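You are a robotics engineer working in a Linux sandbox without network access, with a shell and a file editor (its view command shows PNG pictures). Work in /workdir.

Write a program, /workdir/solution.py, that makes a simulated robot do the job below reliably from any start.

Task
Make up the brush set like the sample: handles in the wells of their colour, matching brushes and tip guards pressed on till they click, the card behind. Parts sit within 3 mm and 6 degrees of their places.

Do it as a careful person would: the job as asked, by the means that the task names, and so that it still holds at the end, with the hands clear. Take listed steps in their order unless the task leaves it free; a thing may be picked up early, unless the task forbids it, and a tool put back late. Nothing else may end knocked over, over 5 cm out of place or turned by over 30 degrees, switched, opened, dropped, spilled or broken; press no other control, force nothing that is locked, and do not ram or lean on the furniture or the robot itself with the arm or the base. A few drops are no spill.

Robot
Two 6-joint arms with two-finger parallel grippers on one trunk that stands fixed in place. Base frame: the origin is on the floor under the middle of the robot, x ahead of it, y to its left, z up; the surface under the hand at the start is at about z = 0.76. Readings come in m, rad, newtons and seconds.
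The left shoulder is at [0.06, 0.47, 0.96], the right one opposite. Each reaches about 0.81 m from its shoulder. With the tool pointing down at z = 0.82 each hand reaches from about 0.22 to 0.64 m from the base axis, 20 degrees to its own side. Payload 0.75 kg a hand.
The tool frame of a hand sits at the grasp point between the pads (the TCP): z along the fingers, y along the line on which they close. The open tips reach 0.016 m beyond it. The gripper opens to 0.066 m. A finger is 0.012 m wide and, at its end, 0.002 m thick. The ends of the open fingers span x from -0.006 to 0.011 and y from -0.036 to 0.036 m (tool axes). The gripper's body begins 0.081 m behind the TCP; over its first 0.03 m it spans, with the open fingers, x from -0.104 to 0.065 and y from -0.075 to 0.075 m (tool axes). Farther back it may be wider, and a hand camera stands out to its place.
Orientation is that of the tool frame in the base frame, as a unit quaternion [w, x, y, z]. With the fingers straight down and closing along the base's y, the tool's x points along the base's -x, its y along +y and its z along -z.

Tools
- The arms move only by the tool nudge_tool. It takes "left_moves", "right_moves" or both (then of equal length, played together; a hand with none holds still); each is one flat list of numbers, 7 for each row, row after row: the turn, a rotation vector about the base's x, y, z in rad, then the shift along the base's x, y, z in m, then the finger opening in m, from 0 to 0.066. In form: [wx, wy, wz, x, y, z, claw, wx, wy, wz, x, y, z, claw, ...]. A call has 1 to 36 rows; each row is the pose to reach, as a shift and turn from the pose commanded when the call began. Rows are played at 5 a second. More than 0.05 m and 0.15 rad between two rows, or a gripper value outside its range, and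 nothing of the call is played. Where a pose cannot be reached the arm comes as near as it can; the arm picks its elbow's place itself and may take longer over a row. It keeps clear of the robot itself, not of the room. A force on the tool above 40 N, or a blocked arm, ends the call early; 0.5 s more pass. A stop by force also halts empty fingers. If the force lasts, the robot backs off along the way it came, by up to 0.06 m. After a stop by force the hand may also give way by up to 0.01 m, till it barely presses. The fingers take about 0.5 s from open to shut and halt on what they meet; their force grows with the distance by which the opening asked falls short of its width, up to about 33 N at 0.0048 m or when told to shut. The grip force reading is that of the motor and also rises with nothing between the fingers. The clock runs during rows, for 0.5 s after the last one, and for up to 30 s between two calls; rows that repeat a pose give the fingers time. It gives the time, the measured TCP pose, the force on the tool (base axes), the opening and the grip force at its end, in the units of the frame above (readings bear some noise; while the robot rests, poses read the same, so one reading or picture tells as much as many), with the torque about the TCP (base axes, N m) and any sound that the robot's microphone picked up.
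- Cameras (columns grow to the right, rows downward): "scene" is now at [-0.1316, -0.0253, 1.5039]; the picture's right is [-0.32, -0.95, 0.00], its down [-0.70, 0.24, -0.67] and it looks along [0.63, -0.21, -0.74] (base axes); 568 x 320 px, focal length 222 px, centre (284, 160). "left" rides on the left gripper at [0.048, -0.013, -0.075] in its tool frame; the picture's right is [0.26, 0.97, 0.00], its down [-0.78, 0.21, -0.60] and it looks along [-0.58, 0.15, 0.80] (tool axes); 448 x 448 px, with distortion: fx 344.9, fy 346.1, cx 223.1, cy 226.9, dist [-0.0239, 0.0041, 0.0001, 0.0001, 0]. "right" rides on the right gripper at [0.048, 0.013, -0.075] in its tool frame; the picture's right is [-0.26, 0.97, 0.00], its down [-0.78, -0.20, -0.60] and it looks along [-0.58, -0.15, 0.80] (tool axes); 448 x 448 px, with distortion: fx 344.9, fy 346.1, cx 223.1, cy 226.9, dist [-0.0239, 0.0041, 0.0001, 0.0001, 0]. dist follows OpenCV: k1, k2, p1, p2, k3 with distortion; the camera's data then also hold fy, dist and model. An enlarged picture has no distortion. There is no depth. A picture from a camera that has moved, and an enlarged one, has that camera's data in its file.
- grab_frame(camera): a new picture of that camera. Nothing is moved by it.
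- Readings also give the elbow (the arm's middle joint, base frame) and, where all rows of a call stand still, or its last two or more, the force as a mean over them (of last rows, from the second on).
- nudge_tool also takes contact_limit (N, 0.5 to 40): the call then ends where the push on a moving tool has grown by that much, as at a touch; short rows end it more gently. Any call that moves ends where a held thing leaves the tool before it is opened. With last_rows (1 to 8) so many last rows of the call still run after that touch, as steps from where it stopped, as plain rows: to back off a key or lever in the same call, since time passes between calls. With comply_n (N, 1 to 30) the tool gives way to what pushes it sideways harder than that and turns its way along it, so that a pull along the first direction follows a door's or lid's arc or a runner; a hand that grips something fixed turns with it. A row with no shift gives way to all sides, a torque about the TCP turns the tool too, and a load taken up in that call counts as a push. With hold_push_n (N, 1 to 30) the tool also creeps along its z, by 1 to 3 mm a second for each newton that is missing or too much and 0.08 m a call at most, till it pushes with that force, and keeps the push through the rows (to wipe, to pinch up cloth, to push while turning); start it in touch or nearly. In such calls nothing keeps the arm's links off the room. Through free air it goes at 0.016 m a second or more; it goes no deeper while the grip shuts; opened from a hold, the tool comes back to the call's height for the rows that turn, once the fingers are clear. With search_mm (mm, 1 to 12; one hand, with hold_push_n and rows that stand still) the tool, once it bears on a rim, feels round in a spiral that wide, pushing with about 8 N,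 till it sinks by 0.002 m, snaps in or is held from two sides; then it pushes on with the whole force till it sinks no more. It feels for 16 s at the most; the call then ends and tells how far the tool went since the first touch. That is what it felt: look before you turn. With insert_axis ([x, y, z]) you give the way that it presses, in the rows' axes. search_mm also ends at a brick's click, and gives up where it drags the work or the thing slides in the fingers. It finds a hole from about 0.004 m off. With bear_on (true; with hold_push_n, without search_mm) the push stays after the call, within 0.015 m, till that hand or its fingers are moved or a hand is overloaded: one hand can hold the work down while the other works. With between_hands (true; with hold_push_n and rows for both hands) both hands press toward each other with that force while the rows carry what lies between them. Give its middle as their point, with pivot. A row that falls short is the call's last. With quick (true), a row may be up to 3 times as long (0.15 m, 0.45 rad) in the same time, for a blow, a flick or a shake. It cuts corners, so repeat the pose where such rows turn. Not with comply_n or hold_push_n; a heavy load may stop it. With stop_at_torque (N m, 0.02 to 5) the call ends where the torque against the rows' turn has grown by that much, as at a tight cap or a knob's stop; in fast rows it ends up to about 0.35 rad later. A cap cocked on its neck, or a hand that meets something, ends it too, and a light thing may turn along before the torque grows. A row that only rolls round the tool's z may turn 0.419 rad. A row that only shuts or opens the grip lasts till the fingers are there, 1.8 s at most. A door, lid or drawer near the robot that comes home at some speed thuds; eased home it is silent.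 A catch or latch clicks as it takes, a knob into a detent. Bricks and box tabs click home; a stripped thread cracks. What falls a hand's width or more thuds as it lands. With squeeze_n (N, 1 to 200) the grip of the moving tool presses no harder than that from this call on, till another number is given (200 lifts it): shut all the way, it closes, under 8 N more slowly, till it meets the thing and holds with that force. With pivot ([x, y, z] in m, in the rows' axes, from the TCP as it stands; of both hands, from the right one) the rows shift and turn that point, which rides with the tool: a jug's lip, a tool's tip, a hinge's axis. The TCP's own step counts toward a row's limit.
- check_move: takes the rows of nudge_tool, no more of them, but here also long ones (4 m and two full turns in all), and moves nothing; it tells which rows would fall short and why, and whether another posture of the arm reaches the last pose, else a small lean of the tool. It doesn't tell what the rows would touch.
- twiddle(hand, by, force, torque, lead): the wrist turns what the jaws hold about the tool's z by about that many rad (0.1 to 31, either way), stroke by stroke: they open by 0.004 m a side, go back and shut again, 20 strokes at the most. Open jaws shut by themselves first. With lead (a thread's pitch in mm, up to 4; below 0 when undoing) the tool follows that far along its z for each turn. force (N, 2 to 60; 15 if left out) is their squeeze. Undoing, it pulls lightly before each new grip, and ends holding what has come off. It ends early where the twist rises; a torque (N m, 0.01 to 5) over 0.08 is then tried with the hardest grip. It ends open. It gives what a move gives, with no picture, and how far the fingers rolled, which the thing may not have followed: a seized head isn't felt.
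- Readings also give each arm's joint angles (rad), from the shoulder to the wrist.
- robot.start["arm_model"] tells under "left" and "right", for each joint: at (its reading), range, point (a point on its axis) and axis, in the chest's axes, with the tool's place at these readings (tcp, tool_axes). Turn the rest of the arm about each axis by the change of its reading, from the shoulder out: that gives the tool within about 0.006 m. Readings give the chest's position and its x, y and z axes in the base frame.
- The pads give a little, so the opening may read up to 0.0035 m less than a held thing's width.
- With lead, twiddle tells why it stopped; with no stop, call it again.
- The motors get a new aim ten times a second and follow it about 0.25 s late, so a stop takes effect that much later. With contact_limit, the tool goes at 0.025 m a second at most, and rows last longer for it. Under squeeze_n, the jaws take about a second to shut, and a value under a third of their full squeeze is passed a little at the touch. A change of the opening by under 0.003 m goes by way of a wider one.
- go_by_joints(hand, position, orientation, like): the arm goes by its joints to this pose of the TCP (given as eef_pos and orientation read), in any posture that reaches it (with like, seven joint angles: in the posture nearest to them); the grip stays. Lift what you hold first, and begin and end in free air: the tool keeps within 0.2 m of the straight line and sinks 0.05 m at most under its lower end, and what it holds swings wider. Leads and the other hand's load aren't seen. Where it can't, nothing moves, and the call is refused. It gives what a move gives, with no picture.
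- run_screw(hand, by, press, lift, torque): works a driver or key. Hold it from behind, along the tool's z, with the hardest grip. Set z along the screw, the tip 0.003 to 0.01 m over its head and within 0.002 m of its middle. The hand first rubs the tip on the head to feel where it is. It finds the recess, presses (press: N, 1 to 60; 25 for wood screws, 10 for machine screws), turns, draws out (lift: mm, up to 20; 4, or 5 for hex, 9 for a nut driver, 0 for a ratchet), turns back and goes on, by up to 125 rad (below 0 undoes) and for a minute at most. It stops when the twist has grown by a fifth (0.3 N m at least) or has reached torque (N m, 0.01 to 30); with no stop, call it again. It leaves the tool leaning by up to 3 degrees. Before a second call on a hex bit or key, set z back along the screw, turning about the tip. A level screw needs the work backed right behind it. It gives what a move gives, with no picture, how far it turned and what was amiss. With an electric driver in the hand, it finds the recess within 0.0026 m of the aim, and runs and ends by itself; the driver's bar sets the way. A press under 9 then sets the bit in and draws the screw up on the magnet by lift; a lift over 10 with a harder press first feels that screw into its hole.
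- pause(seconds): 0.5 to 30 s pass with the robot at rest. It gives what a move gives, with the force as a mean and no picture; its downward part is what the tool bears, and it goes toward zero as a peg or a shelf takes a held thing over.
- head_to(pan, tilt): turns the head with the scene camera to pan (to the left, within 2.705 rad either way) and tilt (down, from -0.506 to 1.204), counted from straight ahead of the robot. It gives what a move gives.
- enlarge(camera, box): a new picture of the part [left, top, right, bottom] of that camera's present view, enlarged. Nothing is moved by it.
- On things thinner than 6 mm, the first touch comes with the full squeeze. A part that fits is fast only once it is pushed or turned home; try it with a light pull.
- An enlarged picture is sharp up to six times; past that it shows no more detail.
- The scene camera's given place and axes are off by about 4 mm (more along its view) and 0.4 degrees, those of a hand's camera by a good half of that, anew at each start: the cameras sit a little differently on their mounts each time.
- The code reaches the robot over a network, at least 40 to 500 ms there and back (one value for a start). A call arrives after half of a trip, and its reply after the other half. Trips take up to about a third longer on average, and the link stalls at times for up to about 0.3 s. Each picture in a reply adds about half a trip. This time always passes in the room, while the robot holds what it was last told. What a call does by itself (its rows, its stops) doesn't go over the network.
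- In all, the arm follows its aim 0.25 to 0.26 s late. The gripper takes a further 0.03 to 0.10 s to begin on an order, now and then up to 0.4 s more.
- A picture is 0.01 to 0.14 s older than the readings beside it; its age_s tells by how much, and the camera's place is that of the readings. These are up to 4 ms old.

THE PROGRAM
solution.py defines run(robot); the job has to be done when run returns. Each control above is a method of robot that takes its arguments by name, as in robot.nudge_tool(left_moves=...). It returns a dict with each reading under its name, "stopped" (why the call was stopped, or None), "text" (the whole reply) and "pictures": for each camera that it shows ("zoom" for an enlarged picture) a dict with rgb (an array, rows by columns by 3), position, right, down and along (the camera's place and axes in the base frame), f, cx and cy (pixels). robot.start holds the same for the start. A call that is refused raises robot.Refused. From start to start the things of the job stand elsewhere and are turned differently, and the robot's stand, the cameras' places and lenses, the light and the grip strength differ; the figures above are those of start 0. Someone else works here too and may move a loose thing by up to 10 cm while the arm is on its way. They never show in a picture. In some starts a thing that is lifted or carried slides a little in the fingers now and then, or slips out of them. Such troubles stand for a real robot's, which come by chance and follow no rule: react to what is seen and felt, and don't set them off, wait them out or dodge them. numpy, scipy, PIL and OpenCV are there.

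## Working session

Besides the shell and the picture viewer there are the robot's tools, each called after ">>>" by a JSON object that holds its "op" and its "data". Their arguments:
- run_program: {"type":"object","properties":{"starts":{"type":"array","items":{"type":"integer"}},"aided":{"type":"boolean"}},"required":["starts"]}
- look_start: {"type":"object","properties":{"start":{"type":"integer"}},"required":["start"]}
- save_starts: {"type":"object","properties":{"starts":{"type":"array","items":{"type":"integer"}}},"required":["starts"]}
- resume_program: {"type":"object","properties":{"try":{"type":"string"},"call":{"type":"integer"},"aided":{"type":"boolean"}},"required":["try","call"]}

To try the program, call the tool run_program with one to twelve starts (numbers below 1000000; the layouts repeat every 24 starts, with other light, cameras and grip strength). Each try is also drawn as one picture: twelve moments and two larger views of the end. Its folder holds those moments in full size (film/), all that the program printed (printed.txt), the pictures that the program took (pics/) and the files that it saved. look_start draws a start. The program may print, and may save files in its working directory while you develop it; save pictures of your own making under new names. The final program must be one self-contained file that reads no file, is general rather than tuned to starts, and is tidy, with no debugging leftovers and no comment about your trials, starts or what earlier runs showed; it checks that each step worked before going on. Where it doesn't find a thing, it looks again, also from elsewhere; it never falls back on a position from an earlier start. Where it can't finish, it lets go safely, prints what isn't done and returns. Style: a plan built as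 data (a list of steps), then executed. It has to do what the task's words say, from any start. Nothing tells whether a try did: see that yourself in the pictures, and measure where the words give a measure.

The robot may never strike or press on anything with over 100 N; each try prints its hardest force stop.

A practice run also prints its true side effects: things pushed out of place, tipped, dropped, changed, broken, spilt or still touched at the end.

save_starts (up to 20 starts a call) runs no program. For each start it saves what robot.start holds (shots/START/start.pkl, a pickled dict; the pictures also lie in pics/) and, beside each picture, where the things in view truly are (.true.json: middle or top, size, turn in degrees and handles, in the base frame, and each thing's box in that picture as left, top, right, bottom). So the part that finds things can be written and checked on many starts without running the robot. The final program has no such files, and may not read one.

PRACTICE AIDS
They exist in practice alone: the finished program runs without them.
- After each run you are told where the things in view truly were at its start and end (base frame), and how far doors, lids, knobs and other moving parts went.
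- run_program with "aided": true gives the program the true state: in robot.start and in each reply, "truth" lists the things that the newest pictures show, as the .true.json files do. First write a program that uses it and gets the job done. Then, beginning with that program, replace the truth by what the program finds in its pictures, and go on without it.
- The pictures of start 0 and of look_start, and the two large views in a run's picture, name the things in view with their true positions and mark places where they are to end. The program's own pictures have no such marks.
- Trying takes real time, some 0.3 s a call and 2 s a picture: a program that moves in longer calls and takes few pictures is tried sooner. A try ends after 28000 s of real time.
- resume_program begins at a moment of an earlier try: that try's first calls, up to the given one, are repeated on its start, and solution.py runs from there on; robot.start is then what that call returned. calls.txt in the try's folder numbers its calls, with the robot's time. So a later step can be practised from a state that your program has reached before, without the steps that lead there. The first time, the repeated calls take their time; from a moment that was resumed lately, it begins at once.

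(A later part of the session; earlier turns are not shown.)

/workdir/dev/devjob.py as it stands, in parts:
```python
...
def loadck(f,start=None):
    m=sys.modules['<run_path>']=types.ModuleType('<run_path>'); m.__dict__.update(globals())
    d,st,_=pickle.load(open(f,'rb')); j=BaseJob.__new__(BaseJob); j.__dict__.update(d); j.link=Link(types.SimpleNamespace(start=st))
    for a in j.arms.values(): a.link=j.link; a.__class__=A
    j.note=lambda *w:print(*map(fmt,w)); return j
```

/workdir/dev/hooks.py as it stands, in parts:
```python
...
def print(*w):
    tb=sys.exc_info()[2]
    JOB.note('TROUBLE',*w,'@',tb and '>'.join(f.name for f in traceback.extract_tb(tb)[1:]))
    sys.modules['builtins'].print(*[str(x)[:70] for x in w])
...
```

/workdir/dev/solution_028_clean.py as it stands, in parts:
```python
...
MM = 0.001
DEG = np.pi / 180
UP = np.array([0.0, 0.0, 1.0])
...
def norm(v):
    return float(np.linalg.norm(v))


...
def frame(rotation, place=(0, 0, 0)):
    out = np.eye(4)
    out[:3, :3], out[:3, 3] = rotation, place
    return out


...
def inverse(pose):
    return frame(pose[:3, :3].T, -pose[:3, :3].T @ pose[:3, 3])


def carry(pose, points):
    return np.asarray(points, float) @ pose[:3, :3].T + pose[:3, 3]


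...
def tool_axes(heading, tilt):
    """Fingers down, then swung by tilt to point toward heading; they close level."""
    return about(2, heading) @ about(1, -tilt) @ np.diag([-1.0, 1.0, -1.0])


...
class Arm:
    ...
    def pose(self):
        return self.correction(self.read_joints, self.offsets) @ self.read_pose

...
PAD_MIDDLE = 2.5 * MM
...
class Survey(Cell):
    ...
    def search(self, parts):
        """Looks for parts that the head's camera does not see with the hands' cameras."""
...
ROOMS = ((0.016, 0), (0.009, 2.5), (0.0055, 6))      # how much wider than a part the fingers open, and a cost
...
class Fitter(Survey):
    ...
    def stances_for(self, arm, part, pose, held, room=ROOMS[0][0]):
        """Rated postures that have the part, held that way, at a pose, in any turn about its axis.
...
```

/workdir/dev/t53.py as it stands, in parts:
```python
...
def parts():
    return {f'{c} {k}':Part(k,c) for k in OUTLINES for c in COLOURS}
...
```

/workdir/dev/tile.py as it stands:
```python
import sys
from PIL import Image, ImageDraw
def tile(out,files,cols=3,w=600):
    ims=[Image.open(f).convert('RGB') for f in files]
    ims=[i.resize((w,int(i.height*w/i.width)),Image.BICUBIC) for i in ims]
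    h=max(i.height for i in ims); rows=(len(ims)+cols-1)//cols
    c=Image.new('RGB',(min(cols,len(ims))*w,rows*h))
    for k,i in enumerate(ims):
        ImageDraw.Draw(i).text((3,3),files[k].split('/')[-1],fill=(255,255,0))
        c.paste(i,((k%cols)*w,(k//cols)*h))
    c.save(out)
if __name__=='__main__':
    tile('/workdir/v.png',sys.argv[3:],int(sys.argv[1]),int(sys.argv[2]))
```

```bash
cd /workdir; cat dev/hooks.py; cat dev/build.py
```

```text
import os,sys,types,pickle,glob,re,traceback,time
NAMES={'thin nylon brush':('brush','red'),'slim nylon brush':('brush','yellow'),'medium nylon brush':('brush','green'),'thick nylon brush':('brush','blue')}
for c in COLOURS: NAMES[c+' handle']=('handle',c); NAMES[c+' tip guard']=('guard',c)
def fmt(x):
    if isinstance(x,np.ndarray): return '['+','.join(('%.4f' if x.size==3 and .7<x[2]<1.2 and abs(x[:2]).max()<.8 and x[0]>.15 else '%.1f')%v for v in x.ravel())+']'
    if isinstance(x,(float,np.floating)): return '%.4g'%x
    return str(x)
BaseJob=Job
class Job(BaseJob):
    def __init__(s,robot):
        f=robot.start['time_s']>1 and find_checkpoint(robot)
        if f:
            register(); d,start,clicks=pickle.load(open(f,'rb')); s.__dict__.update(d)
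            s.link=Link(robot); s.link.start=start; s.link.clicks=clicks
            for a in s.arms.values(): a.link=s.link
        else: BaseJob.__init__(s,robot); s.calls=0
        s.logf=open('log.txt','w'); s.n=0; os.makedirs('fits',exist_ok=True); os.makedirs('raw',exist_ok=True)
        inner=s.link.call; globals()['JOB']=s
        def call(name,**a):
            s.calls+=1; r=inner(name,**a)
            extra=[l for l in r['text'].split('\n') if not l.startswith(('left_','right_','chest','head pan','time_s','left joints','right joints','truth'))]
            if name not in('enlarge','grab_frame','head_to') and (r.get('stopped') or any(extra)): s.note('  >',name,r.get('stopped'),' | '.join(extra)[:300])
            return r
        s.link.call=call; s.link.trace=s.note
    def note(s,*w): sys.modules['builtins'].print('%6.1f #%d'%(s.link.reply['time_s'],s.calls),*[fmt(x) for x in w],file=s.logf,flush=True)
    def drawn(s,pic,pose,borders,label):
        s.n+=1; k=2
        im=cv2.resize(pic.rgb,None,fx=k,fy=k,interpolation=cv2.INTER_CUBIC)
        for c in cv2.findContours(pic.covered,cv2.RETR_EXTERNAL,cv2.CHAIN_APPROX_SIMPLE)[0]: cv2.polylines(im,[c*k],True,(255,0,255),1)
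        if borders:
          for _,a,b in borders(pic,pose):
            for p in np.clip((pic.project(carry(pose,a))+.5)*k-.5,-9999,9999): cv2.circle(im,(int(p[0]*16),int(p[1]*16)),16,(255,255,255),-1,cv2.LINE_AA,4)
        cv2.putText(im,f'{s.n} #{s.calls} {label}',(5,40),0,.8,(0,255,255),2)
        cv2.imwrite(f'fits/{s.n:03d}_{s.calls}.jpg',im[...,::-1])
        d=dict(pic.__dict__); d.pop('values'); d['masks']={}; d['rgb']=cv2.imencode('.png',d['rgb'])[1]; d['covered']=cv2.imencode('.png',d['covered'])[1]
        pickle.dump((d,pose,label),open(f'raw/{s.n:03d}_{s.calls}.pkl','wb'))
    def state(s,a,tag):
        x=''
        if a.held and s.near_seat(a.held[0],a.pose@a.held[1],.05): x='off '+fmt(((a.pose@a.held[1])[:3,3]-s.mouth(a.held[0])[:3,3])/MM+0.0001)
        s.note(' ',tag,'e',twist_to(a.forward(a.target),a.pose)[:3]/MM,'w%.1f'%(a.width/MM),'F',np.array(a.reading('contact_force')),x)
    def checkpoint(s):
        register(); link=s.link; keep={k:s.__dict__.pop(k) for k in('logf','link')}
        for a in s.arms.values(): a.link=None
        pickle.dump((s.__dict__,link.start,link.clicks),open(f'ck_{s.calls}.pkl','wb'))
        s.__dict__.update(keep)
        for a in s.arms.values(): a.link=link
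        s.note('CHECKPOINT')
    def survey(s): s.checkpoint(); s.note('SURVEY'); BaseJob.survey(s)
    def choose(s,parts): s.checkpoint(); return BaseJob.choose(s,parts)
    def slot_card(s,arm): s.checkpoint(); return BaseJob.slot_card(s,arm)
def register():
    m=sys.modules[Arm.__module__]=types.ModuleType(Arm.__module__); m.__dict__.update(globals())
def print(*w):
    tb=sys.exc_info()[2]
    JOB.note('TROUBLE',*w,'@',tb and '>'.join(f.name for f in traceback.extract_tb(tb)[1:]))
    sys.modules['builtins'].print(*[str(x)[:70] for x in w])
def find_checkpoint(robot):
    for f in sorted(glob.glob('/workdir/runs/*/ck_*.pkl'),reverse=True):
        n=int(re.findall(r'ck_(\d+)',f)[0])
        try: T=[float(l.split()[0]) for l in open(os.path.dirname(f)+'/log.txt') if f'#{n} CHECKPOINT' in l]
        except OSError: continue
        if T and abs(T[0]-robot.start['time_s'])<2 and os.path.dirname(f).split('_start')[1]==os.getcwd().split('_start')[1] and f>'/workdir/runs/017':
            register(); d=pickle.load(open(f,'rb'))[0]
            if all(abs(a.target-a.offsets-np.array(robot.start[a.side+'_joint angles'])[JOINTS]).max()<.05 for a in d['arms'].values()): return f
    raise RuntimeError('no checkpoint')
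import ast,glob,sys
HOOKS={'note','state','drawn','trace'}
src='\n'.join(open(f).read().strip('\n')+'\n\n' for f in sorted(glob.glob('/workdir/src/[a-y]_*.py'))).rstrip('\n')+'\n'
if 'dev' in sys.argv:
    src+='\n'+open('/workdir/dev/hooks.py').read()+''.join(open(f).read() for f in sys.argv[2:])
else:
    lines=src.split('\n'); drop=set()
    for n in ast.walk(ast.parse(src)):
        if isinstance(n,ast.Expr) and isinstance(n.value,ast.Call) and getattr(n.value.func,'attr','') in HOOKS: drop|=set(range(n.lineno-1,n.end_lineno))
        if isinstance(n,ast.FunctionDef) and n.name in HOOKS: drop|=set(range(n.lineno-1,n.end_lineno+1))
    drop|={i for i,l in enumerate(lines) if l.endswith('# dev')}
    src='\n'.join(l for i,l in enumerate(lines) if i not in drop)
compile(src,'solution.py','exec'); open('/workdir/solution.py','w').write(src); print(src.count('\n'),'lines')
```

```bash
cd /workdir; for s in 142 146; do echo "== $s"; grep -n -A32 DROP runs/027_start$s/log.txt | cut -c1-170 | grep -v "found \(red\|yellow\|green\|blue\) \(guard\|brush\)"; done; F=""; for s in 142 146 145 141; do F="$F $(ls runs/027_start$s/fits/*.jpg | tail -1) $(ls runs/027_start$s/fits/*.jpg | tail -2 | head -1) $(ls runs/027_start$s/fits/*.jpg | tail -3 | head -1)"; done; python3 dev/tile.py 3 560 $F
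```

```text
== 142
147: 222.5 #143 DROP ('handle', 'red') [0.4162,0.0110,0.9130]
148- 223.8 #144   > nudge_tool None heard: thud
149- 225.2 #145 TROUBLE dropped on purpose @ fit_next>deliver>insert>bring>look_ahead>travel
150- 227.7 #147 CHECKPOINT
151- 227.7 #147 SURVEY
152- 233.2 #152 stand score 3.319
153- 233.2 #153 set [-1.3,-0.0,-1.2,0.1,-0.1,0.1] 0.8657
154- 233.2 #154 shows yellow handle 1
155- 233.2 #154 shows green handle 1
156- 233.2 #154 shows blue handle 1
159- 233.2 #154 found red handle [0.2916,0.0439,0.7790] False 0 0.7394
166- 233.2 #154 spots [0.4280,0.0020,0.7690] [0.4560,-0.0200,0.7690] [0.4600,0.0180,0.7690] [0.4000,0.0900,0.7690]
167- 233.2 #154 CHECKPOINT
168- 233.2 #154 plan None None 45 None None False
169- 243.1 #156 found red handle [0.3748,0.0215,0.7790] False 0 0.9016
170- 248.0 #158 sight red handle [0.3739,0.0170,0.7711] [-0.4,-0.9,-0.1,-0.2,0.2,0.2] 0.7987
171- 248.0 #158 CHECKPOINT
172- 248.0 #158 plan None None 45 None None False
173- 248.0 #158 TROUBLE no hand can get at the red handle @ fit_next
174- 251.5 #159 CHECKPOINT
175- 251.5 #159 SURVEY
176- 256.9 #164 stand score 3.322
177- 256.9 #165 set [-1.2,-0.0,-1.2,0.2,-0.2,0.1] 0.8629
178- 256.9 #166 shows yellow handle 1
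179- 256.9 #166 shows green handle 1
== 146
104: 157.9 #96 DROP ('handle', 'blue') [0.3984,0.0066,0.8331]
105- 160.9 #98 TROUBLE dropped on purpose @ fit_next>deliver>insert>bring>look_ahead>travel
106- 163.5 #100 CHECKPOINT
107- 163.5 #100 SURVEY
108- 169.4 #105 stand score 3.172
109- 169.4 #106 set [-1.6,0.5,-0.1,-0.0,0.1,-0.0] 0.8097
110- 169.4 #107 shows red handle 1
111- 169.4 #107 shows green handle 1
112- 169.4 #107 found blue handle [0.4645,-0.0621,0.7790] False 0 0.8278
117- 169.4 #107 found yellow handle [0.4509,0.1847,0.7690] True 0.013 0.9773
122- 169.4 #107 spots [0.3280,-0.0440,0.7690] [0.3980,0.0420,0.7690] [0.4000,0.1040,0.7690]
123- 169.4 #107 CHECKPOINT
124- 169.4 #107 plan yellow handle left 6.275 [0.3,0.6,1.6,0.9,1.1,-2.1] 0.016 False
125- 180.9 #109 sight yellow handle [0.4539,0.1851,0.7675] [3.0,0.5,-1.5,-0.3,0.2,0.0] 0.9008
126- 184.3 #111 settle left 0 [-0.2,0.2,0.4] [0.2,-5.2,5.6,-0.6,-8.8,-6.7] [0.0,0.0,0.0,0.0,0.0,0.0] [-1.0,-1.0,-1.0,-1.0,1.0,1.0]
127- 184.3 #112 sight yellow handle [0.4535,0.1856,0.7683] [-0.5,-0.1,0.6,-0.2,0.0,-0.0] 0.9098
128- 185.7 #113   at e [-0.4,0.2,0.9] w37.0 F [1.7,0.9,2.8] 
129- 187.1 #114   shut e [-0.7,0.3,-0.1] w18.4 F [-3.6,0.7,3.7] 
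130- 188.5 #115   up e [-1.7,0.2,-2.7] w18.4 F [0.6,-0.3,-4.5] 
131- 188.5 #116 held yellow handle [0.9,-0.0,0.4,-1.0,0.3,1.0] 0.0184 0.9663
132- 188.5 #116 stand off 17 0.6595
133- 193.9 #118 held yellow handle [0.8,0.4,-0.7,0.1,1.0,-0.1] 0.0184 0.8764
134- 193.9 #118 stand [-1.8,1.6,-0.2,-0.3,0.1,0.1] 0.9932
135- 196.3 #120 held yellow handle [-1.6,0.3,1.6,-0.1,-1.9,0.1] 0.0184 0.957
136- 198.3 #121 settle left 0 [-0.4,1.0,1.0] [-2.0,-2.4,4.4,5.8,1.9,-11.1] [0.0,0.0,0.0,0.0,0.0,0.0] [1.0,-1.0,-1.0,-1.0,1.0,1.0]
```

View /workdir/v.png

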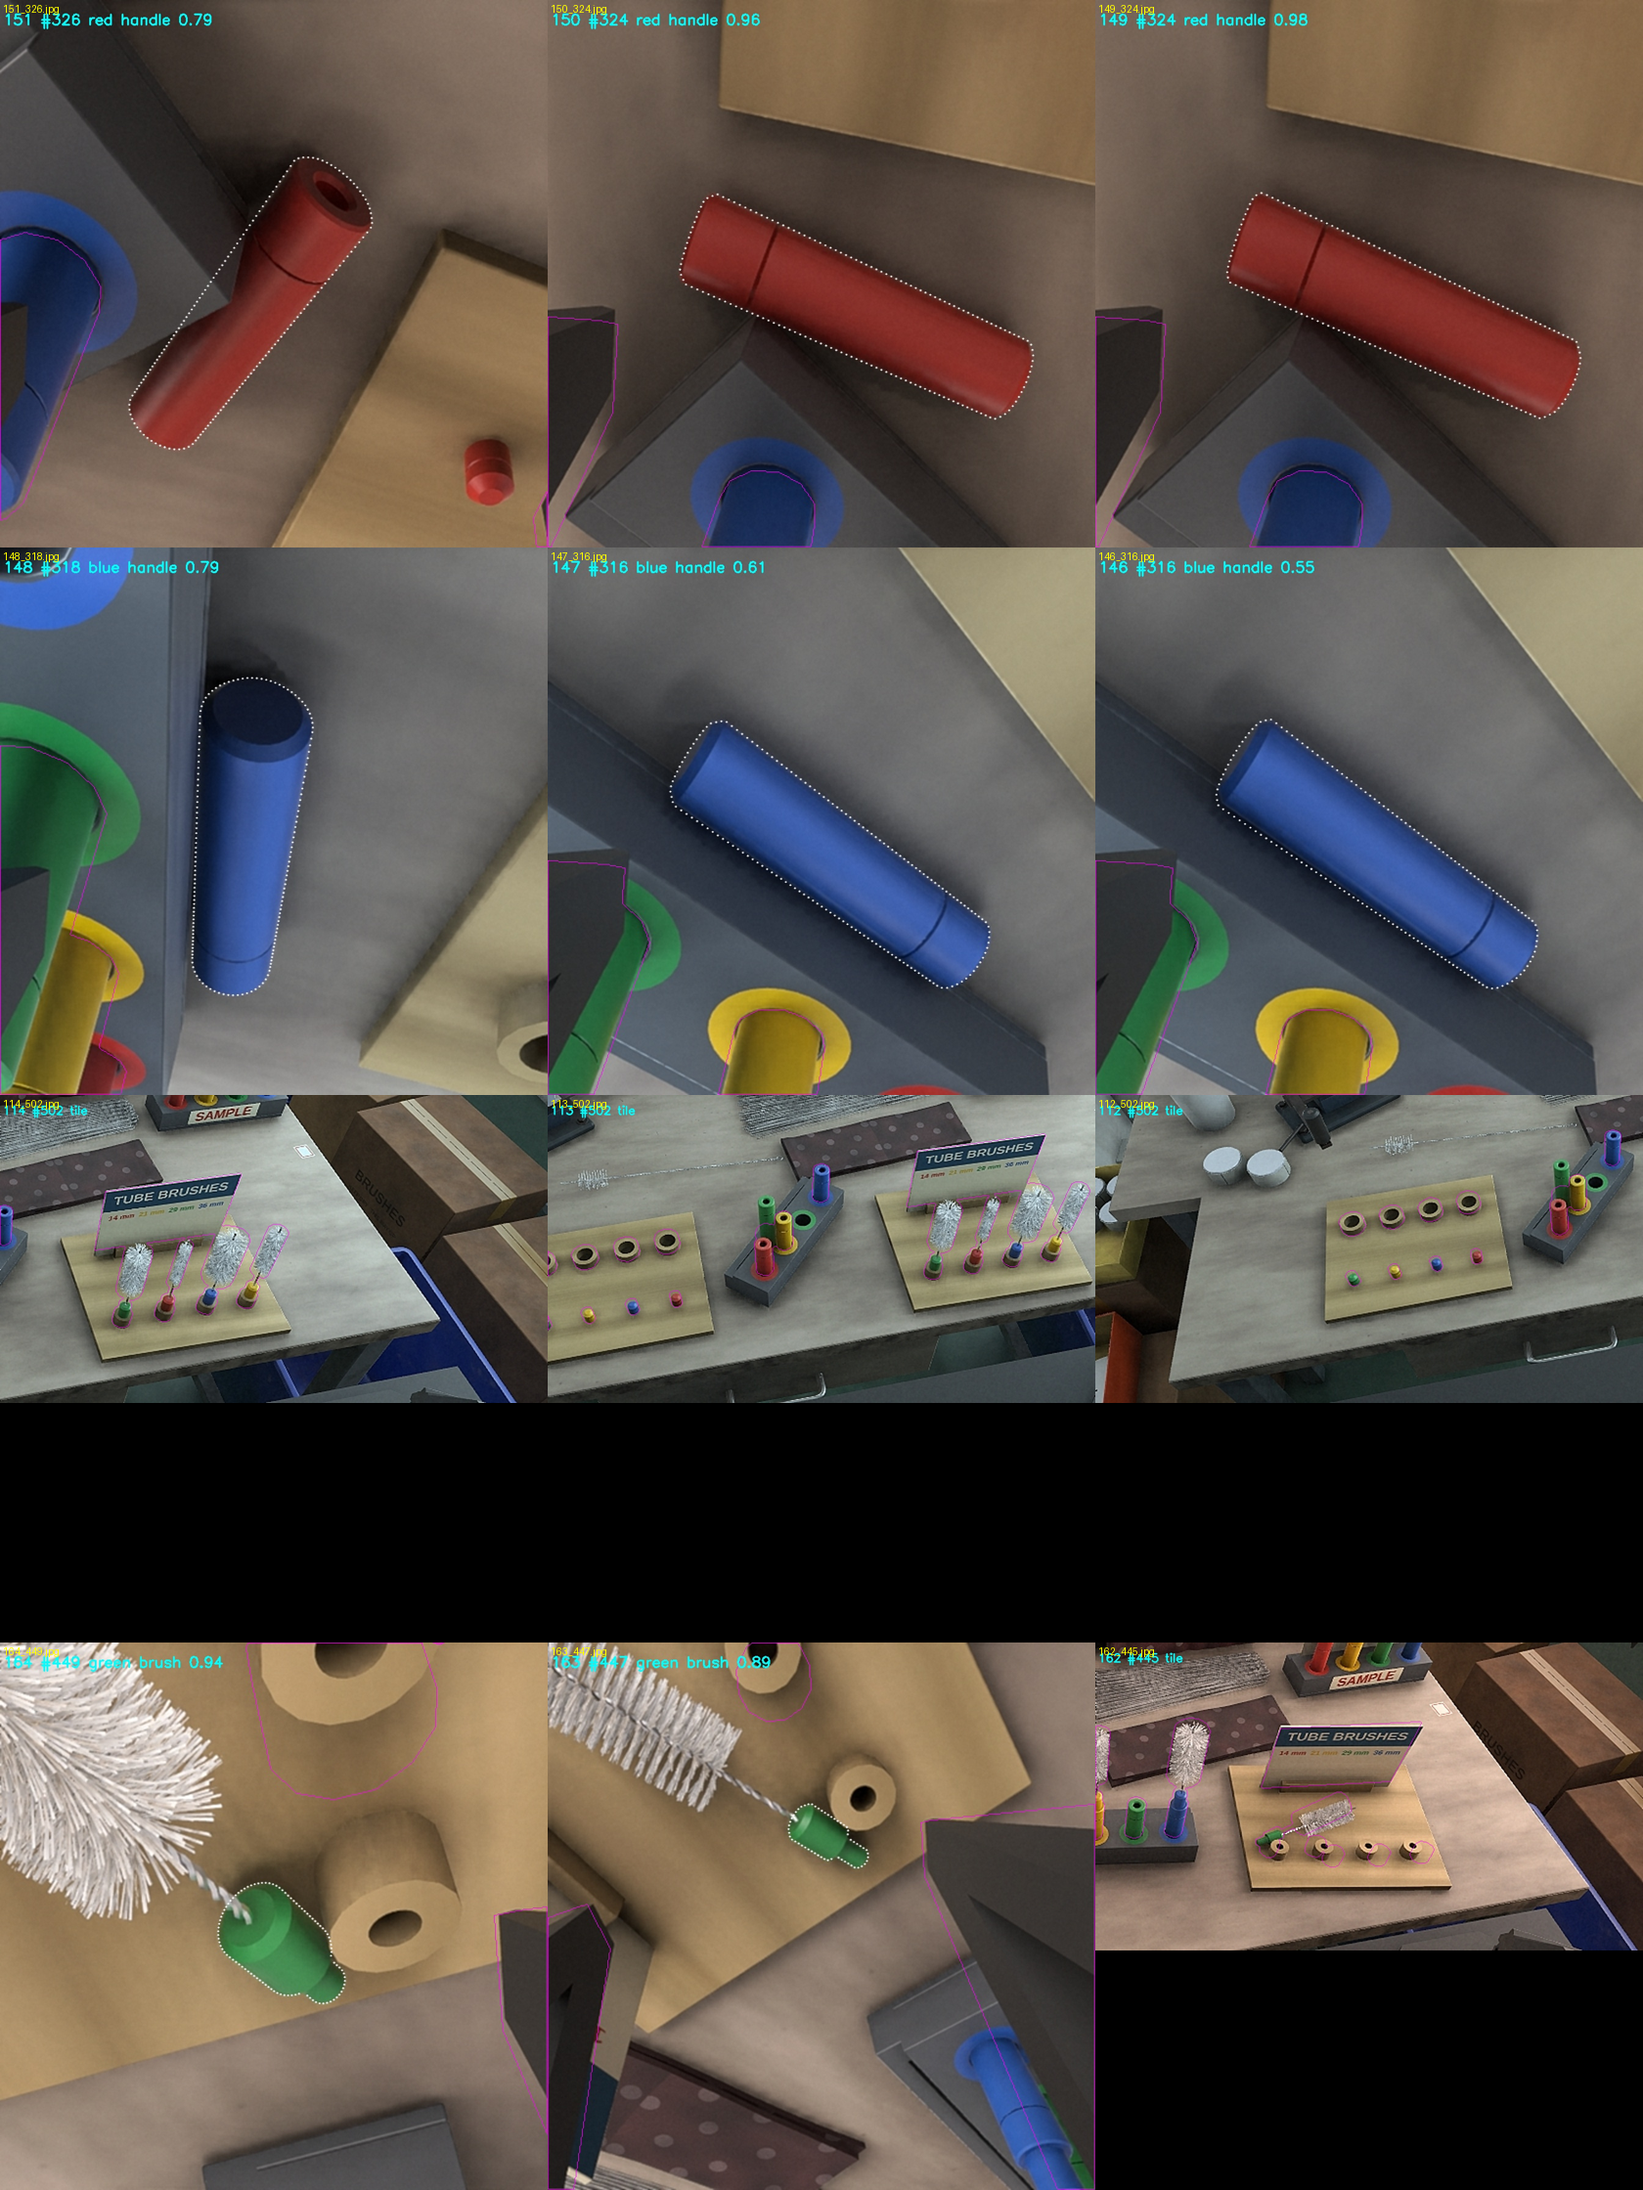

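```bash
cd /workdir; ls runs | sed 's/_start.*//' | uniq -c | tr '\n' ';'; echo; for f in runs/0{1,2}*/log.txt; do if ! grep -q DROP $f; then grep -H "held thi\|thud\|not in the hand" $f | cut -c1-230 | head -3; fi; done; cat dev/stats.py | head -40
```

```text
      1 002;      1 004;      1 005;      3 006;      9 007;      1 008;      1 009;      4 010;      4 011;      4 012;      1 013;      1 014;      1 015;      4 016;      4 017;      8 018;      8 019;      1 020;      8 021;     12 022;      8 023;     12 024;      8 025;     12 026;      8 027;     12 028;
runs/012_start3/log.txt:    raise Setback(f"the {part.name} is not in the hand")
runs/012_start3/log.txt:core.Setback: the blue brush is not in the hand
runs/012_start5/log.txt: 258.2 #164   > nudge_tool stopped in row 3 (right hand): the held thing left the tool; the commanded pose is now the measured one stopped in row 3 (right hand): the held thing left the tool; the commanded 
runs/012_start5/log.txt:core.Stopped: the right arm was stopped: stopped in row 3 (right hand): the held thing left the tool; the commanded pose is now the measured one
runs/012_start7/log.txt: 389.1 #235   > nudge_tool stopped in row 3 (right hand): the held thing left the tool; the commanded pose is now the measured one stopped in row 3 (right hand): the held thing left the tool; the commanded 
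runs/012_start7/log.txt:core.Stopped: the right arm was stopped: stopped in row 3 (right hand): the held thing left the tool; the commanded pose is now the measured one
runs/018_start28/log.txt: 150.5 #93 TROUBLE the blue handle is not in the hand @ fit_next>grasp>shut_on>check_grip
runs/018_start28/log.txt: 254.7 #160 TROUBLE the blue handle is not in the hand @ fit_next>sight_held>check_grip
runs/018_start28/log.txt: 264.4 #168 TROUBLE the blue handle is not in the hand @ fit_next>sight_held>check_grip
runs/022_start59/log.txt: 557.6 #301   > nudge_tool stopped in row 11 (right hand): the held thing left the tool; the commanded pose is now the measured one heard: thud | stopped in row 11 (right hand): the held thing left the too
runs/022_start59/log.txt: 557.6 #301 TROUBLE the right arm was stopped: stopped in row 11 (right hand): the held thing left the tool; the commanded pose is now the measured one @ fit_next>deliver>insert>bring>travel>follow>play
runs/025_start101/log.txt: 456.1 #279 TROUBLE the yellow guard is not in the hand as it should be @ fit_next>grasp>shut_on>check_grip
runs/025_start101/log.txt: 597.3 #358 TROUBLE the yellow guard is not in the hand as it should be @ fit_next>grasp>shut_on>check_grip
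runs/025_start101/log.txt: 643.2 #381 TROUBLE the yellow guard is not in the hand as it should be @ fit_next>grasp>shut_on>check_grip
import sys,glob,re
for d in sorted(glob.glob('/workdir/runs/'+sys.argv[1]+'_start*')):
    out={'handle':[],'brush':[],'guard':[]}; n=w=0; last=None; offs=[]; tr=[]
    for l in open(d+'/log.txt'):
        if ' plan ' in l: n=w=0
        if '  over ' in l: n+=1
        if ' watch ' in l: w+=1
        m=re.search(r'fitted (\w+) (\w+)',l)
        if m: out[m[2]].append('%d'%n+('w%d'%w if w else ''))
        if 'TROUBLE' in l: tr.append(l.split('TROUBLE')[1].split('@')[0].strip().replace('the ',''))
    print(d.split('/')[-1],*[' '.join(v)+' |' for v in out.values()],l.split()[0],'; '.join('%s x%d'%(t,tr.count(t)) for t in dict.fromkeys(tr))[:200])
```

```bash
cd /workdir; python3 dev/build.py dev; cat dev/core.py | head -20; ls runs/027_start142/ck* | sort -t_ -k3 -n | tr '\n' ' '; echo; ls runs/027_start146/ck* | sort -t_ -k3 -n | tr '\n' ' '; echo; grep -n "TROUBLE" runs/027_start146/log.txt | head -3;  grep -A60 DROP runs/027_start141/log.txt | tail -n +1 | grep -v "found\|shows\|settle\|stand score\|spots\|CHECKP" | cut -c1-190 | tail -50; cp dev/solution_028_clean.py solution.py
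```

```text
2553 lines
import glob,pickle,json,sys,time
for _f in sorted(glob.glob('/workdir/src/[a-y]_*.py')): exec(compile(open(_f).read(),_f,'exec'))
np.set_printoptions(linewidth=200,suppress=True,precision=4)
class Fake:
    def __init__(s,n): s.start=pickle.load(open(f'/workdir/shots/{n}/start.pkl','rb'))
def truth(s):
    T={}
    for c in('scene','left','right'):
        for t in json.load(open(f'/workdir/shots/{s}/pics/000_{c}.true.json'))['things']: T[t['name']]=t
    return T
runs/027_start142/ck_0.pkl runs/027_start142/ck_27.pkl runs/027_start142/ck_31.pkl runs/027_start142/ck_66.pkl runs/027_start142/ck_90.pkl runs/027_start142/ck_130.pkl runs/027_start142/ck_147.pkl runs/027_start142/ck_154.pkl runs/027_start142/ck_158.pkl runs/027_start142/ck_159.pkl runs/027_start142/ck_166.pkl runs/027_start142/ck_170.pkl runs/027_start142/ck_171.pkl runs/027_start142/ck_178.pkl runs/027_start142/ck_182.pkl runs/027_start142/ck_183.pkl runs/027_start142/ck_190.pkl runs/027_start142/ck_194.pkl runs/027_start142/ck_195.pkl runs/027_start142/ck_202.pkl runs/027_start142/ck_206.pkl runs/027_start142/ck_207.pkl runs/027_start142/ck_214.pkl runs/027_start142/ck_218.pkl runs/027_start142/ck_219.pkl runs/027_start142/ck_226.pkl runs/027_start142/ck_230.pkl runs/027_start142/ck_231.pkl runs/027_start142/ck_238.pkl runs/027_start142/ck_242.pkl runs/027_start142/ck_243.pkl runs/027_start142/ck_250.pkl runs/027_start142/ck_254.pkl runs/027_start142/ck_255.pkl runs/027_start142/ck_262.pkl runs/027_start142/ck_266.pkl runs/027_start142/ck_267.pkl runs/027_start142/ck_274.pkl runs/027_start142/ck_278.pkl runs/027_start142/ck_279.pkl runs/027_start142/ck_286.pkl runs/027_start142/ck_290.pkl runs/027_start142/ck_291.pkl runs/027_start142/ck_298.pkl runs/027_start142/ck_302.pkl runs/027_start142/ck_303.pkl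 runs/027_start142/ck_310.pkl runs/027_start142/ck_314.pkl runs/027_start142/ck_315.pkl runs/027_start142/ck_322.pkl runs/027_start142/ck_326.pkl 
runs/027_start146/ck_0.pkl runs/027_start146/ck_27.pkl runs/027_start146/ck_31.pkl runs/027_start146/ck_54.pkl runs/027_start146/ck_85.pkl runs/027_start146/ck_100.pkl runs/027_start146/ck_107.pkl runs/027_start146/ck_132.pkl runs/027_start146/ck_136.pkl runs/027_start146/ck_137.pkl runs/027_start146/ck_145.pkl runs/027_start146/ck_149.pkl runs/027_start146/ck_150.pkl runs/027_start146/ck_158.pkl runs/027_start146/ck_162.pkl runs/027_start146/ck_163.pkl runs/027_start146/ck_171.pkl runs/027_start146/ck_175.pkl runs/027_start146/ck_176.pkl runs/027_start146/ck_184.pkl runs/027_start146/ck_188.pkl runs/027_start146/ck_189.pkl runs/027_start146/ck_197.pkl runs/027_start146/ck_201.pkl runs/027_start146/ck_202.pkl runs/027_start146/ck_210.pkl runs/027_start146/ck_214.pkl runs/027_start146/ck_215.pkl runs/027_start146/ck_223.pkl runs/027_start146/ck_227.pkl runs/027_start146/ck_228.pkl runs/027_start146/ck_236.pkl runs/027_start146/ck_240.pkl runs/027_start146/ck_241.pkl runs/027_start146/ck_249.pkl runs/027_start146/ck_253.pkl runs/027_start146/ck_254.pkl runs/027_start146/ck_262.pkl runs/027_start146/ck_266.pkl runs/027_start146/ck_267.pkl runs/027_start146/ck_275.pkl runs/027_start146/ck_279.pkl runs/027_start146/ck_280.pkl runs/027_start146/ck_288.pkl runs/027_start146/ck_292.pkl runs/027_start146/ck_293.pkl runs/027_start146/ck_301.pkl runs/027_start146/ck_305.pkl runs/027_start146/ck_306.pkl runs/027_start146/ck_314.pkl runs/027_start146/ck_318.pkl 
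105: 160.9 #98 TROUBLE dropped on purpose @ fit_next>deliver>insert>bring>look_ahead>travel
152: 218.3 #136 TROUBLE no hand can get at the blue handle @ fit_next
176: 242.0 #149 TROUBLE no hand can get at the blue handle @ fit_next
 179.0 #115 DROP ('handle', 'yellow') [0.4312,0.1568,0.8138]
 181.7 #117 TROUBLE dropped on purpose @ fit_next>deliver>set_aside>set_down>travel
 184.3 #119 SURVEY
 189.2 #125 set [0.5,-0.5,0.4,-0.1,-0.4,0.2] 0.8179
 189.2 #126 plan None None 45 None None False
 201.9 #130 sight yellow handle [0.4339,0.1588,0.7667] [0.2,-0.4,-0.8,0.2,-0.7,-0.0] 0.6842
 201.9 #130 plan yellow handle left 4.544 [0.7,0.5,1.7,-0.0,0.7,0.0] 0.016 [0.0,0.0,1.0,0.4,-0.0,0.8]
 208.3 #132 sight yellow handle [0.4350,0.1584,0.7675] [1.1,-0.4,0.8,-0.4,0.2,0.0] 1
 213.3 #136 sight yellow handle [0.4341,0.1584,0.7679] [-0.7,-0.1,0.0,0.1,0.1,-0.1] 0.9769
 214.7 #137   at e [-0.3,0.0,-0.6] w36.9 F [-4.0,3.0,1.1] 
 216.1 #138   shut e [0.7,-0.5,-0.6] w18.5 F [-5.8,3.6,1.4] 
 217.4 #139   up e [-1.5,0.1,-3.2] w18.5 F [1.0,-1.1,-4.4] 
 217.4 #140 held yellow handle [-0.1,0.4,-0.8,-0.6,0.2,0.2] 0.0185 0.9829
 221.2 #142 held yellow handle [0.5,0.4,1.4,-0.4,0.2,0.1] 0.0185 0.7881
 223.4 #143   down e [0.4,0.0,2.7] w18.5 F [0.2,-1.0,4.0] 
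 227.2 #147 sight yellow handle [0.3537,-0.0016,0.7688] [-0.7,0.8,1.6,0.5,-0.3,-0.1] 0.8868
 227.2 #147 plan yellow handle right 0.3936 [1.0,0.7,1.4,0.0,0.9,-0.0] 0.016 False
 238.4 #151 sight yellow handle [0.3506,0.0003,0.7689] [-3.1,1.9,0.2,-0.2,0.2,0.0] 0.9874
 241.7 #154 sight yellow handle [0.3498,0.0003,0.7694] [-0.8,0.1,0.4,-0.0,-0.0,-0.1] 0.9874
 243.1 #155   at e [-0.6,-0.6,0.9] w37.4 F [-4.1,-6.9,1.6] 
 244.5 #156   shut e [-0.5,0.5,0.8] w18.9 F [-3.7,-5.4,1.5] 
 245.9 #157   up e [-1.5,-1.9,-4.1] w18.9 F [1.1,0.9,-4.3] 
 245.9 #158 held yellow handle [0.5,0.1,-0.4,0.8,0.2,-0.1] 0.0189 1
 245.9 #158 stand off 26 0.2419
 249.5 #160 held yellow handle [-0.2,0.1,-0.1,0.1,-0.1,0.0] 0.0189 0.9823
 249.5 #160 stand [-2.4,1.2,1.0,-0.1,-0.2,-0.0] 1
 251.4 #162 held yellow handle [-0.5,-0.1,-0.0,-0.1,-0.3,0.0] 0.0189 0.8
 253.3 #163   over e [0.2483,-0.1250,0.9518] w18.9 F [1.0,0.7,2.3] off [0.4,0.2,4.9]
 254.7 #164   enter e [0.5016,0.0141,1.0576] w18.9 F [1.0,0.8,2.8] off [0.8,0.4,-5.0]
 255.7 #165   enter e [0.4,0.1,1.2] w18.9 F [0.4,0.2,2.1] off [0.6,0.4,-7.8]
 257.3 #166   down e [0.3402,0.2331,0.9039] w18.9 F [0.1,2.3,2.8] off [0.6,0.6,-27.1]
 258.3 #167   press 4 e [-0.7,0.7,-1.2] w18.9 F [1.7,1.5,5.2] off [-0.6,0.8,-29.2]
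 263.1 #172 sight yellow handle [0.4095,-0.1512,0.7670] [0.8,-0.7,0.1,-0.2,-0.0,-0.0] 0.7869
 263.1 #172 fitted yellow handle [0.2,0.1,-1.2,-0.5,-0.3,100.1]
 263.1 #172 SURVEY
 267.8 #177 set [2.7,-1.7,-0.3,0.2,-0.3,0.3] 0.7603
--
 299.1 #189 DROP ('brush', 'green') [0.3525,-0.3543,0.8345]
 301.8 #191 TROUBLE dropped on purpose @ fit_next>deliver>insert>bring>look_ahead>travel
 303.2 #192 SURVEY
 313.3 #199 set [-0.1,-0.2,0.1,0.3,-0.5,0.0] 0.7772
 313.3 #200 TROUBLE the green brush is not in the hand as it should be @ fit_next>sight_held>check_grip
 313.3 #200 SURVEY
 313.3 #204 set [0.0,-0.2,0.0,0.4,-0.5,0.0] 0.7772
 313.3 #205 TROUBLE the green brush is not in the hand as it should be @ fit_next>sight_held>check_grip
 343.6 #214   > nudge_tool stopped in row 6 (right hand): the held thing left the tool; the commanded pose is now the measured one stopped in row 6 (right hand): the held thing left the tool
 356.2 #222   back e [4.7,-4.6,3.9] w1.1 F [2.3,-7.8,18.9] 
 357.8 #223   > nudge_tool stopped in row 3 (right hand): the force on the tool changed by as much as was asked; the commanded pose now lies on the row's line, as far along as the tool got s
 361.8 #226 SURVEY
 369.3 #232 set [-0.0,-0.2,0.1,0.3,-0.5,0.0] 0.7826
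```

```bash
cd /workdir/dev; cat > t60.py <<'E'
from devjob import *
for f,c in (('027_start142/ck_158','red'),('027_start146/ck_136','blue')):
    j=loadck(f'/workdir/runs/{f}.pkl'); p=j.parts['handle',c]
    print(f, carry(inverse(j.stand),[p.pose[:3,3],carry(p.pose,UP*.08)])/MM)
    for side,arm in j.arms.items():
        for height,depth,tilt in ((64,7.5,90),(35,7.5,90),(12,7.5,90),(8,9,115),(12,9,65),(72,9,65),(72,7.5,90),(35,11,90),(12,11,90),(70,11,90)):
            axes = tool_axes(0, tilt * DEG)
            held = inverse(frame(axes, UP * height * MM - axes @ (PAD_MIDDLE, 0, depth * MM)))
            print(side,height,depth,tilt,[[round(c,1) for c,_ in j.stances_for(arm,p,p.pose,held,room)[:1]] for room,_ in ROOMS])
E
python3 t60.py
```

```text
027_start142/ck_158 [[ 47.615  -54.9001 -26.3337]
 [120.9902 -23.0333 -25.5602]]
right 64 7.5 90 [[], [], []]
right 35 7.5 90 [[], [], []]
right 12 7.5 90 [[], [], []]
right 8 9 115 [[], [], []]
right 12 9 65 [[], [], []]
right 72 9 65 [[], [], []]
right 72 7.5 90 [[], [], []]
right 35 11 90 [[], [], []]
right 12 11 90 [[], [], []]
right 70 11 90 [[], [], []]
left 64 7.5 90 [[], [], []]
left 35 7.5 90 [[], [], []]
left 12 7.5 90 [[], [], []]
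left 8 9 115 [[], [], []]
left 12 9 65 [[], [], []]
left 72 9 65 [[], [], []]
left 72 7.5 90 [[], [], []]
left 35 11 90 [[], [], []]
left 12 11 90 [[], [np.float64(4.0)], [np.float64(3.4)]]
left 70 11 90 [[], [], []]
027_start146/ck_136 [[ 27.415  -31.6588 -24.8686]
 [-52.5756 -32.829  -25.2377]]
right 64 7.5 90 [[], [], []]
right 35 7.5 90 [[], [], []]
right 12 7.5 90 [[], [], []]
right 8 9 115 [[], [], []]
right 12 9 65 [[], [], []]
right 72 9 65 [[], [], []]
right 72 7.5 90 [[], [], []]
right 35 11 90 [[], [], []]
right 12 11 90 [[], [], []]
right 70 11 90 [[], [], []]
left 64 7.5 90 [[], [], []]
left 35 7.5 90 [[], [], []]
left 12 7.5 90 [[], [], []]
left 8 9 115 [[], [], []]
left 12 9 65 [[], [], []]
left 72 9 65 [[], [], []]
left 72 7.5 90 [[], [], []]
left 35 11 90 [[], [], []]
left 12 11 90 [[], [], []]
left 70 11 90 [[], [], []]
```

```bash
cd /workdir/dev; cat > t61.py <<'E'
import glob,re,numpy as np
for f in sorted(glob.glob('/workdir/runs/02[1-6]_*/log.txt')):
    last={}; touched=set()
    for l in open(f):
        m=re.search(r'found (\w+ \w+) \[([-\d.]+),([-\d.]+),([-\d.]+)\] (\w+)',l)
        p=re.search(r'plan (\w+ \w+) (left|right)',l)
        if p: touched.add(p[1])
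        if m and m[1] not in touched:
            x=np.array([float(m[2]),float(m[3])])
            if m[1] in last and np.linalg.norm(x-last[m[1]][0])>.016 and m[5]==last[m[1]][1]=='True': print(f.split('/')[-2],l.split()[0],m[1],last[m[1]][0],x)
            last[m[1]]=x,m[5]
E
python3 t61.py | head -40
```

```text
021_start45 50.9 yellow handle [0.4288 0.1505] [0.439  0.1652]
021_start45 50.9 yellow brush [ 0.3199 -0.5331] [ 0.3434 -0.5227]
021_start45 50.9 green handle [ 0.4021 -0.0082] [0.4148 0.0052]
021_start45 50.9 green brush [ 0.3564 -0.3761] [ 0.3773 -0.3644]
021_start45 50.9 red handle [0.4112 0.0451] [0.4231 0.0589]
021_start45 50.9 red brush [ 0.3445 -0.4285] [ 0.3656 -0.417 ]
021_start45 50.9 red guard [0.3277 0.026 ] [0.3396 0.0379]
021_start45 50.9 blue handle [0.4213 0.098 ] [0.4321 0.1121]
021_start45 50.9 blue brush [ 0.3326 -0.4816] [ 0.3557 -0.4708]
021_start45 50.9 blue guard [0.3189 0.0614] [0.3298 0.0735]
021_start66 59.6 yellow brush [ 0.3297 -0.4573] [ 0.3481 -0.4547]
021_start66 59.6 blue brush [ 0.3308 -0.4051] [ 0.3466 -0.4012]
021_start66 59.6 green brush [ 0.3264 -0.2959] [ 0.3423 -0.2924]
021_start66 59.6 red brush [ 0.3274 -0.3499] [ 0.3442 -0.3463]
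022_start58 51.9 blue handle [0.5009 0.1544] [0.4865 0.1454]
022_start58 51.9 yellow handle [0.5089 0.2074] [0.4943 0.1978]
022_start58 51.9 red handle [0.4888 0.1002] [0.4746 0.0923]
022_start69 59.8 yellow brush [ 0.3168 -0.5329] [ 0.332  -0.5263]
023_start77 52.0 blue handle [0.4716 0.126 ] [0.4565 0.1327]
023_start77 52.0 blue brush [ 0.4165 -0.4187] [ 0.4028 -0.4074]
023_start77 52.0 red handle [0.4778 0.0724] [0.4626 0.0793]
023_start77 52.0 red brush [ 0.4146 -0.3628] [ 0.4014 -0.3527]
023_start77 52.0 red guard [0.3921 0.0051] [0.3778 0.0123]
023_start77 52.0 yellow handle [0.4614 0.1794] [0.4462 0.1858]
023_start77 52.0 yellow brush [ 0.4165 -0.4728] [ 0.403  -0.4611]
023_start77 52.0 green handle [0.4881 0.0182] [0.4716 0.0253]
023_start77 52.0 green brush [ 0.414  -0.3081] [ 0.4004 -0.2986]
023_start80 79.4 blue guard [0.4143 0.1131] [0.3929 0.1039]
023_start80 318.5 blue guard [0.3929 0.1039] [ 0.2436 -0.3776]
023_start80 367.6 blue guard [ 0.2436 -0.3776] [0.3916 0.1053]
025_start114 46.4 yellow brush [ 0.3331 -0.4659] [ 0.3474 -0.4539]
025_start114 46.4 green brush [ 0.3301 -0.3035] [ 0.3418 -0.2922]
025_start114 46.4 blue brush [ 0.3328 -0.4126] [ 0.3463 -0.4011]
025_start114 46.4 red brush [ 0.3308 -0.3574] [ 0.3434 -0.3461]
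025_start117 51.7 yellow brush [ 0.3141 -0.5223] [ 0.3367 -0.525 ]
025_start117 51.7 blue brush [ 0.3267 -0.4711] [ 0.3485 -0.4729]
025_start117 51.7 red brush [ 0.3382 -0.4178] [ 0.3593 -0.4192]
025_start117 51.7 green brush [ 0.3504 -0.3656] [ 0.3706 -0.3665]
```

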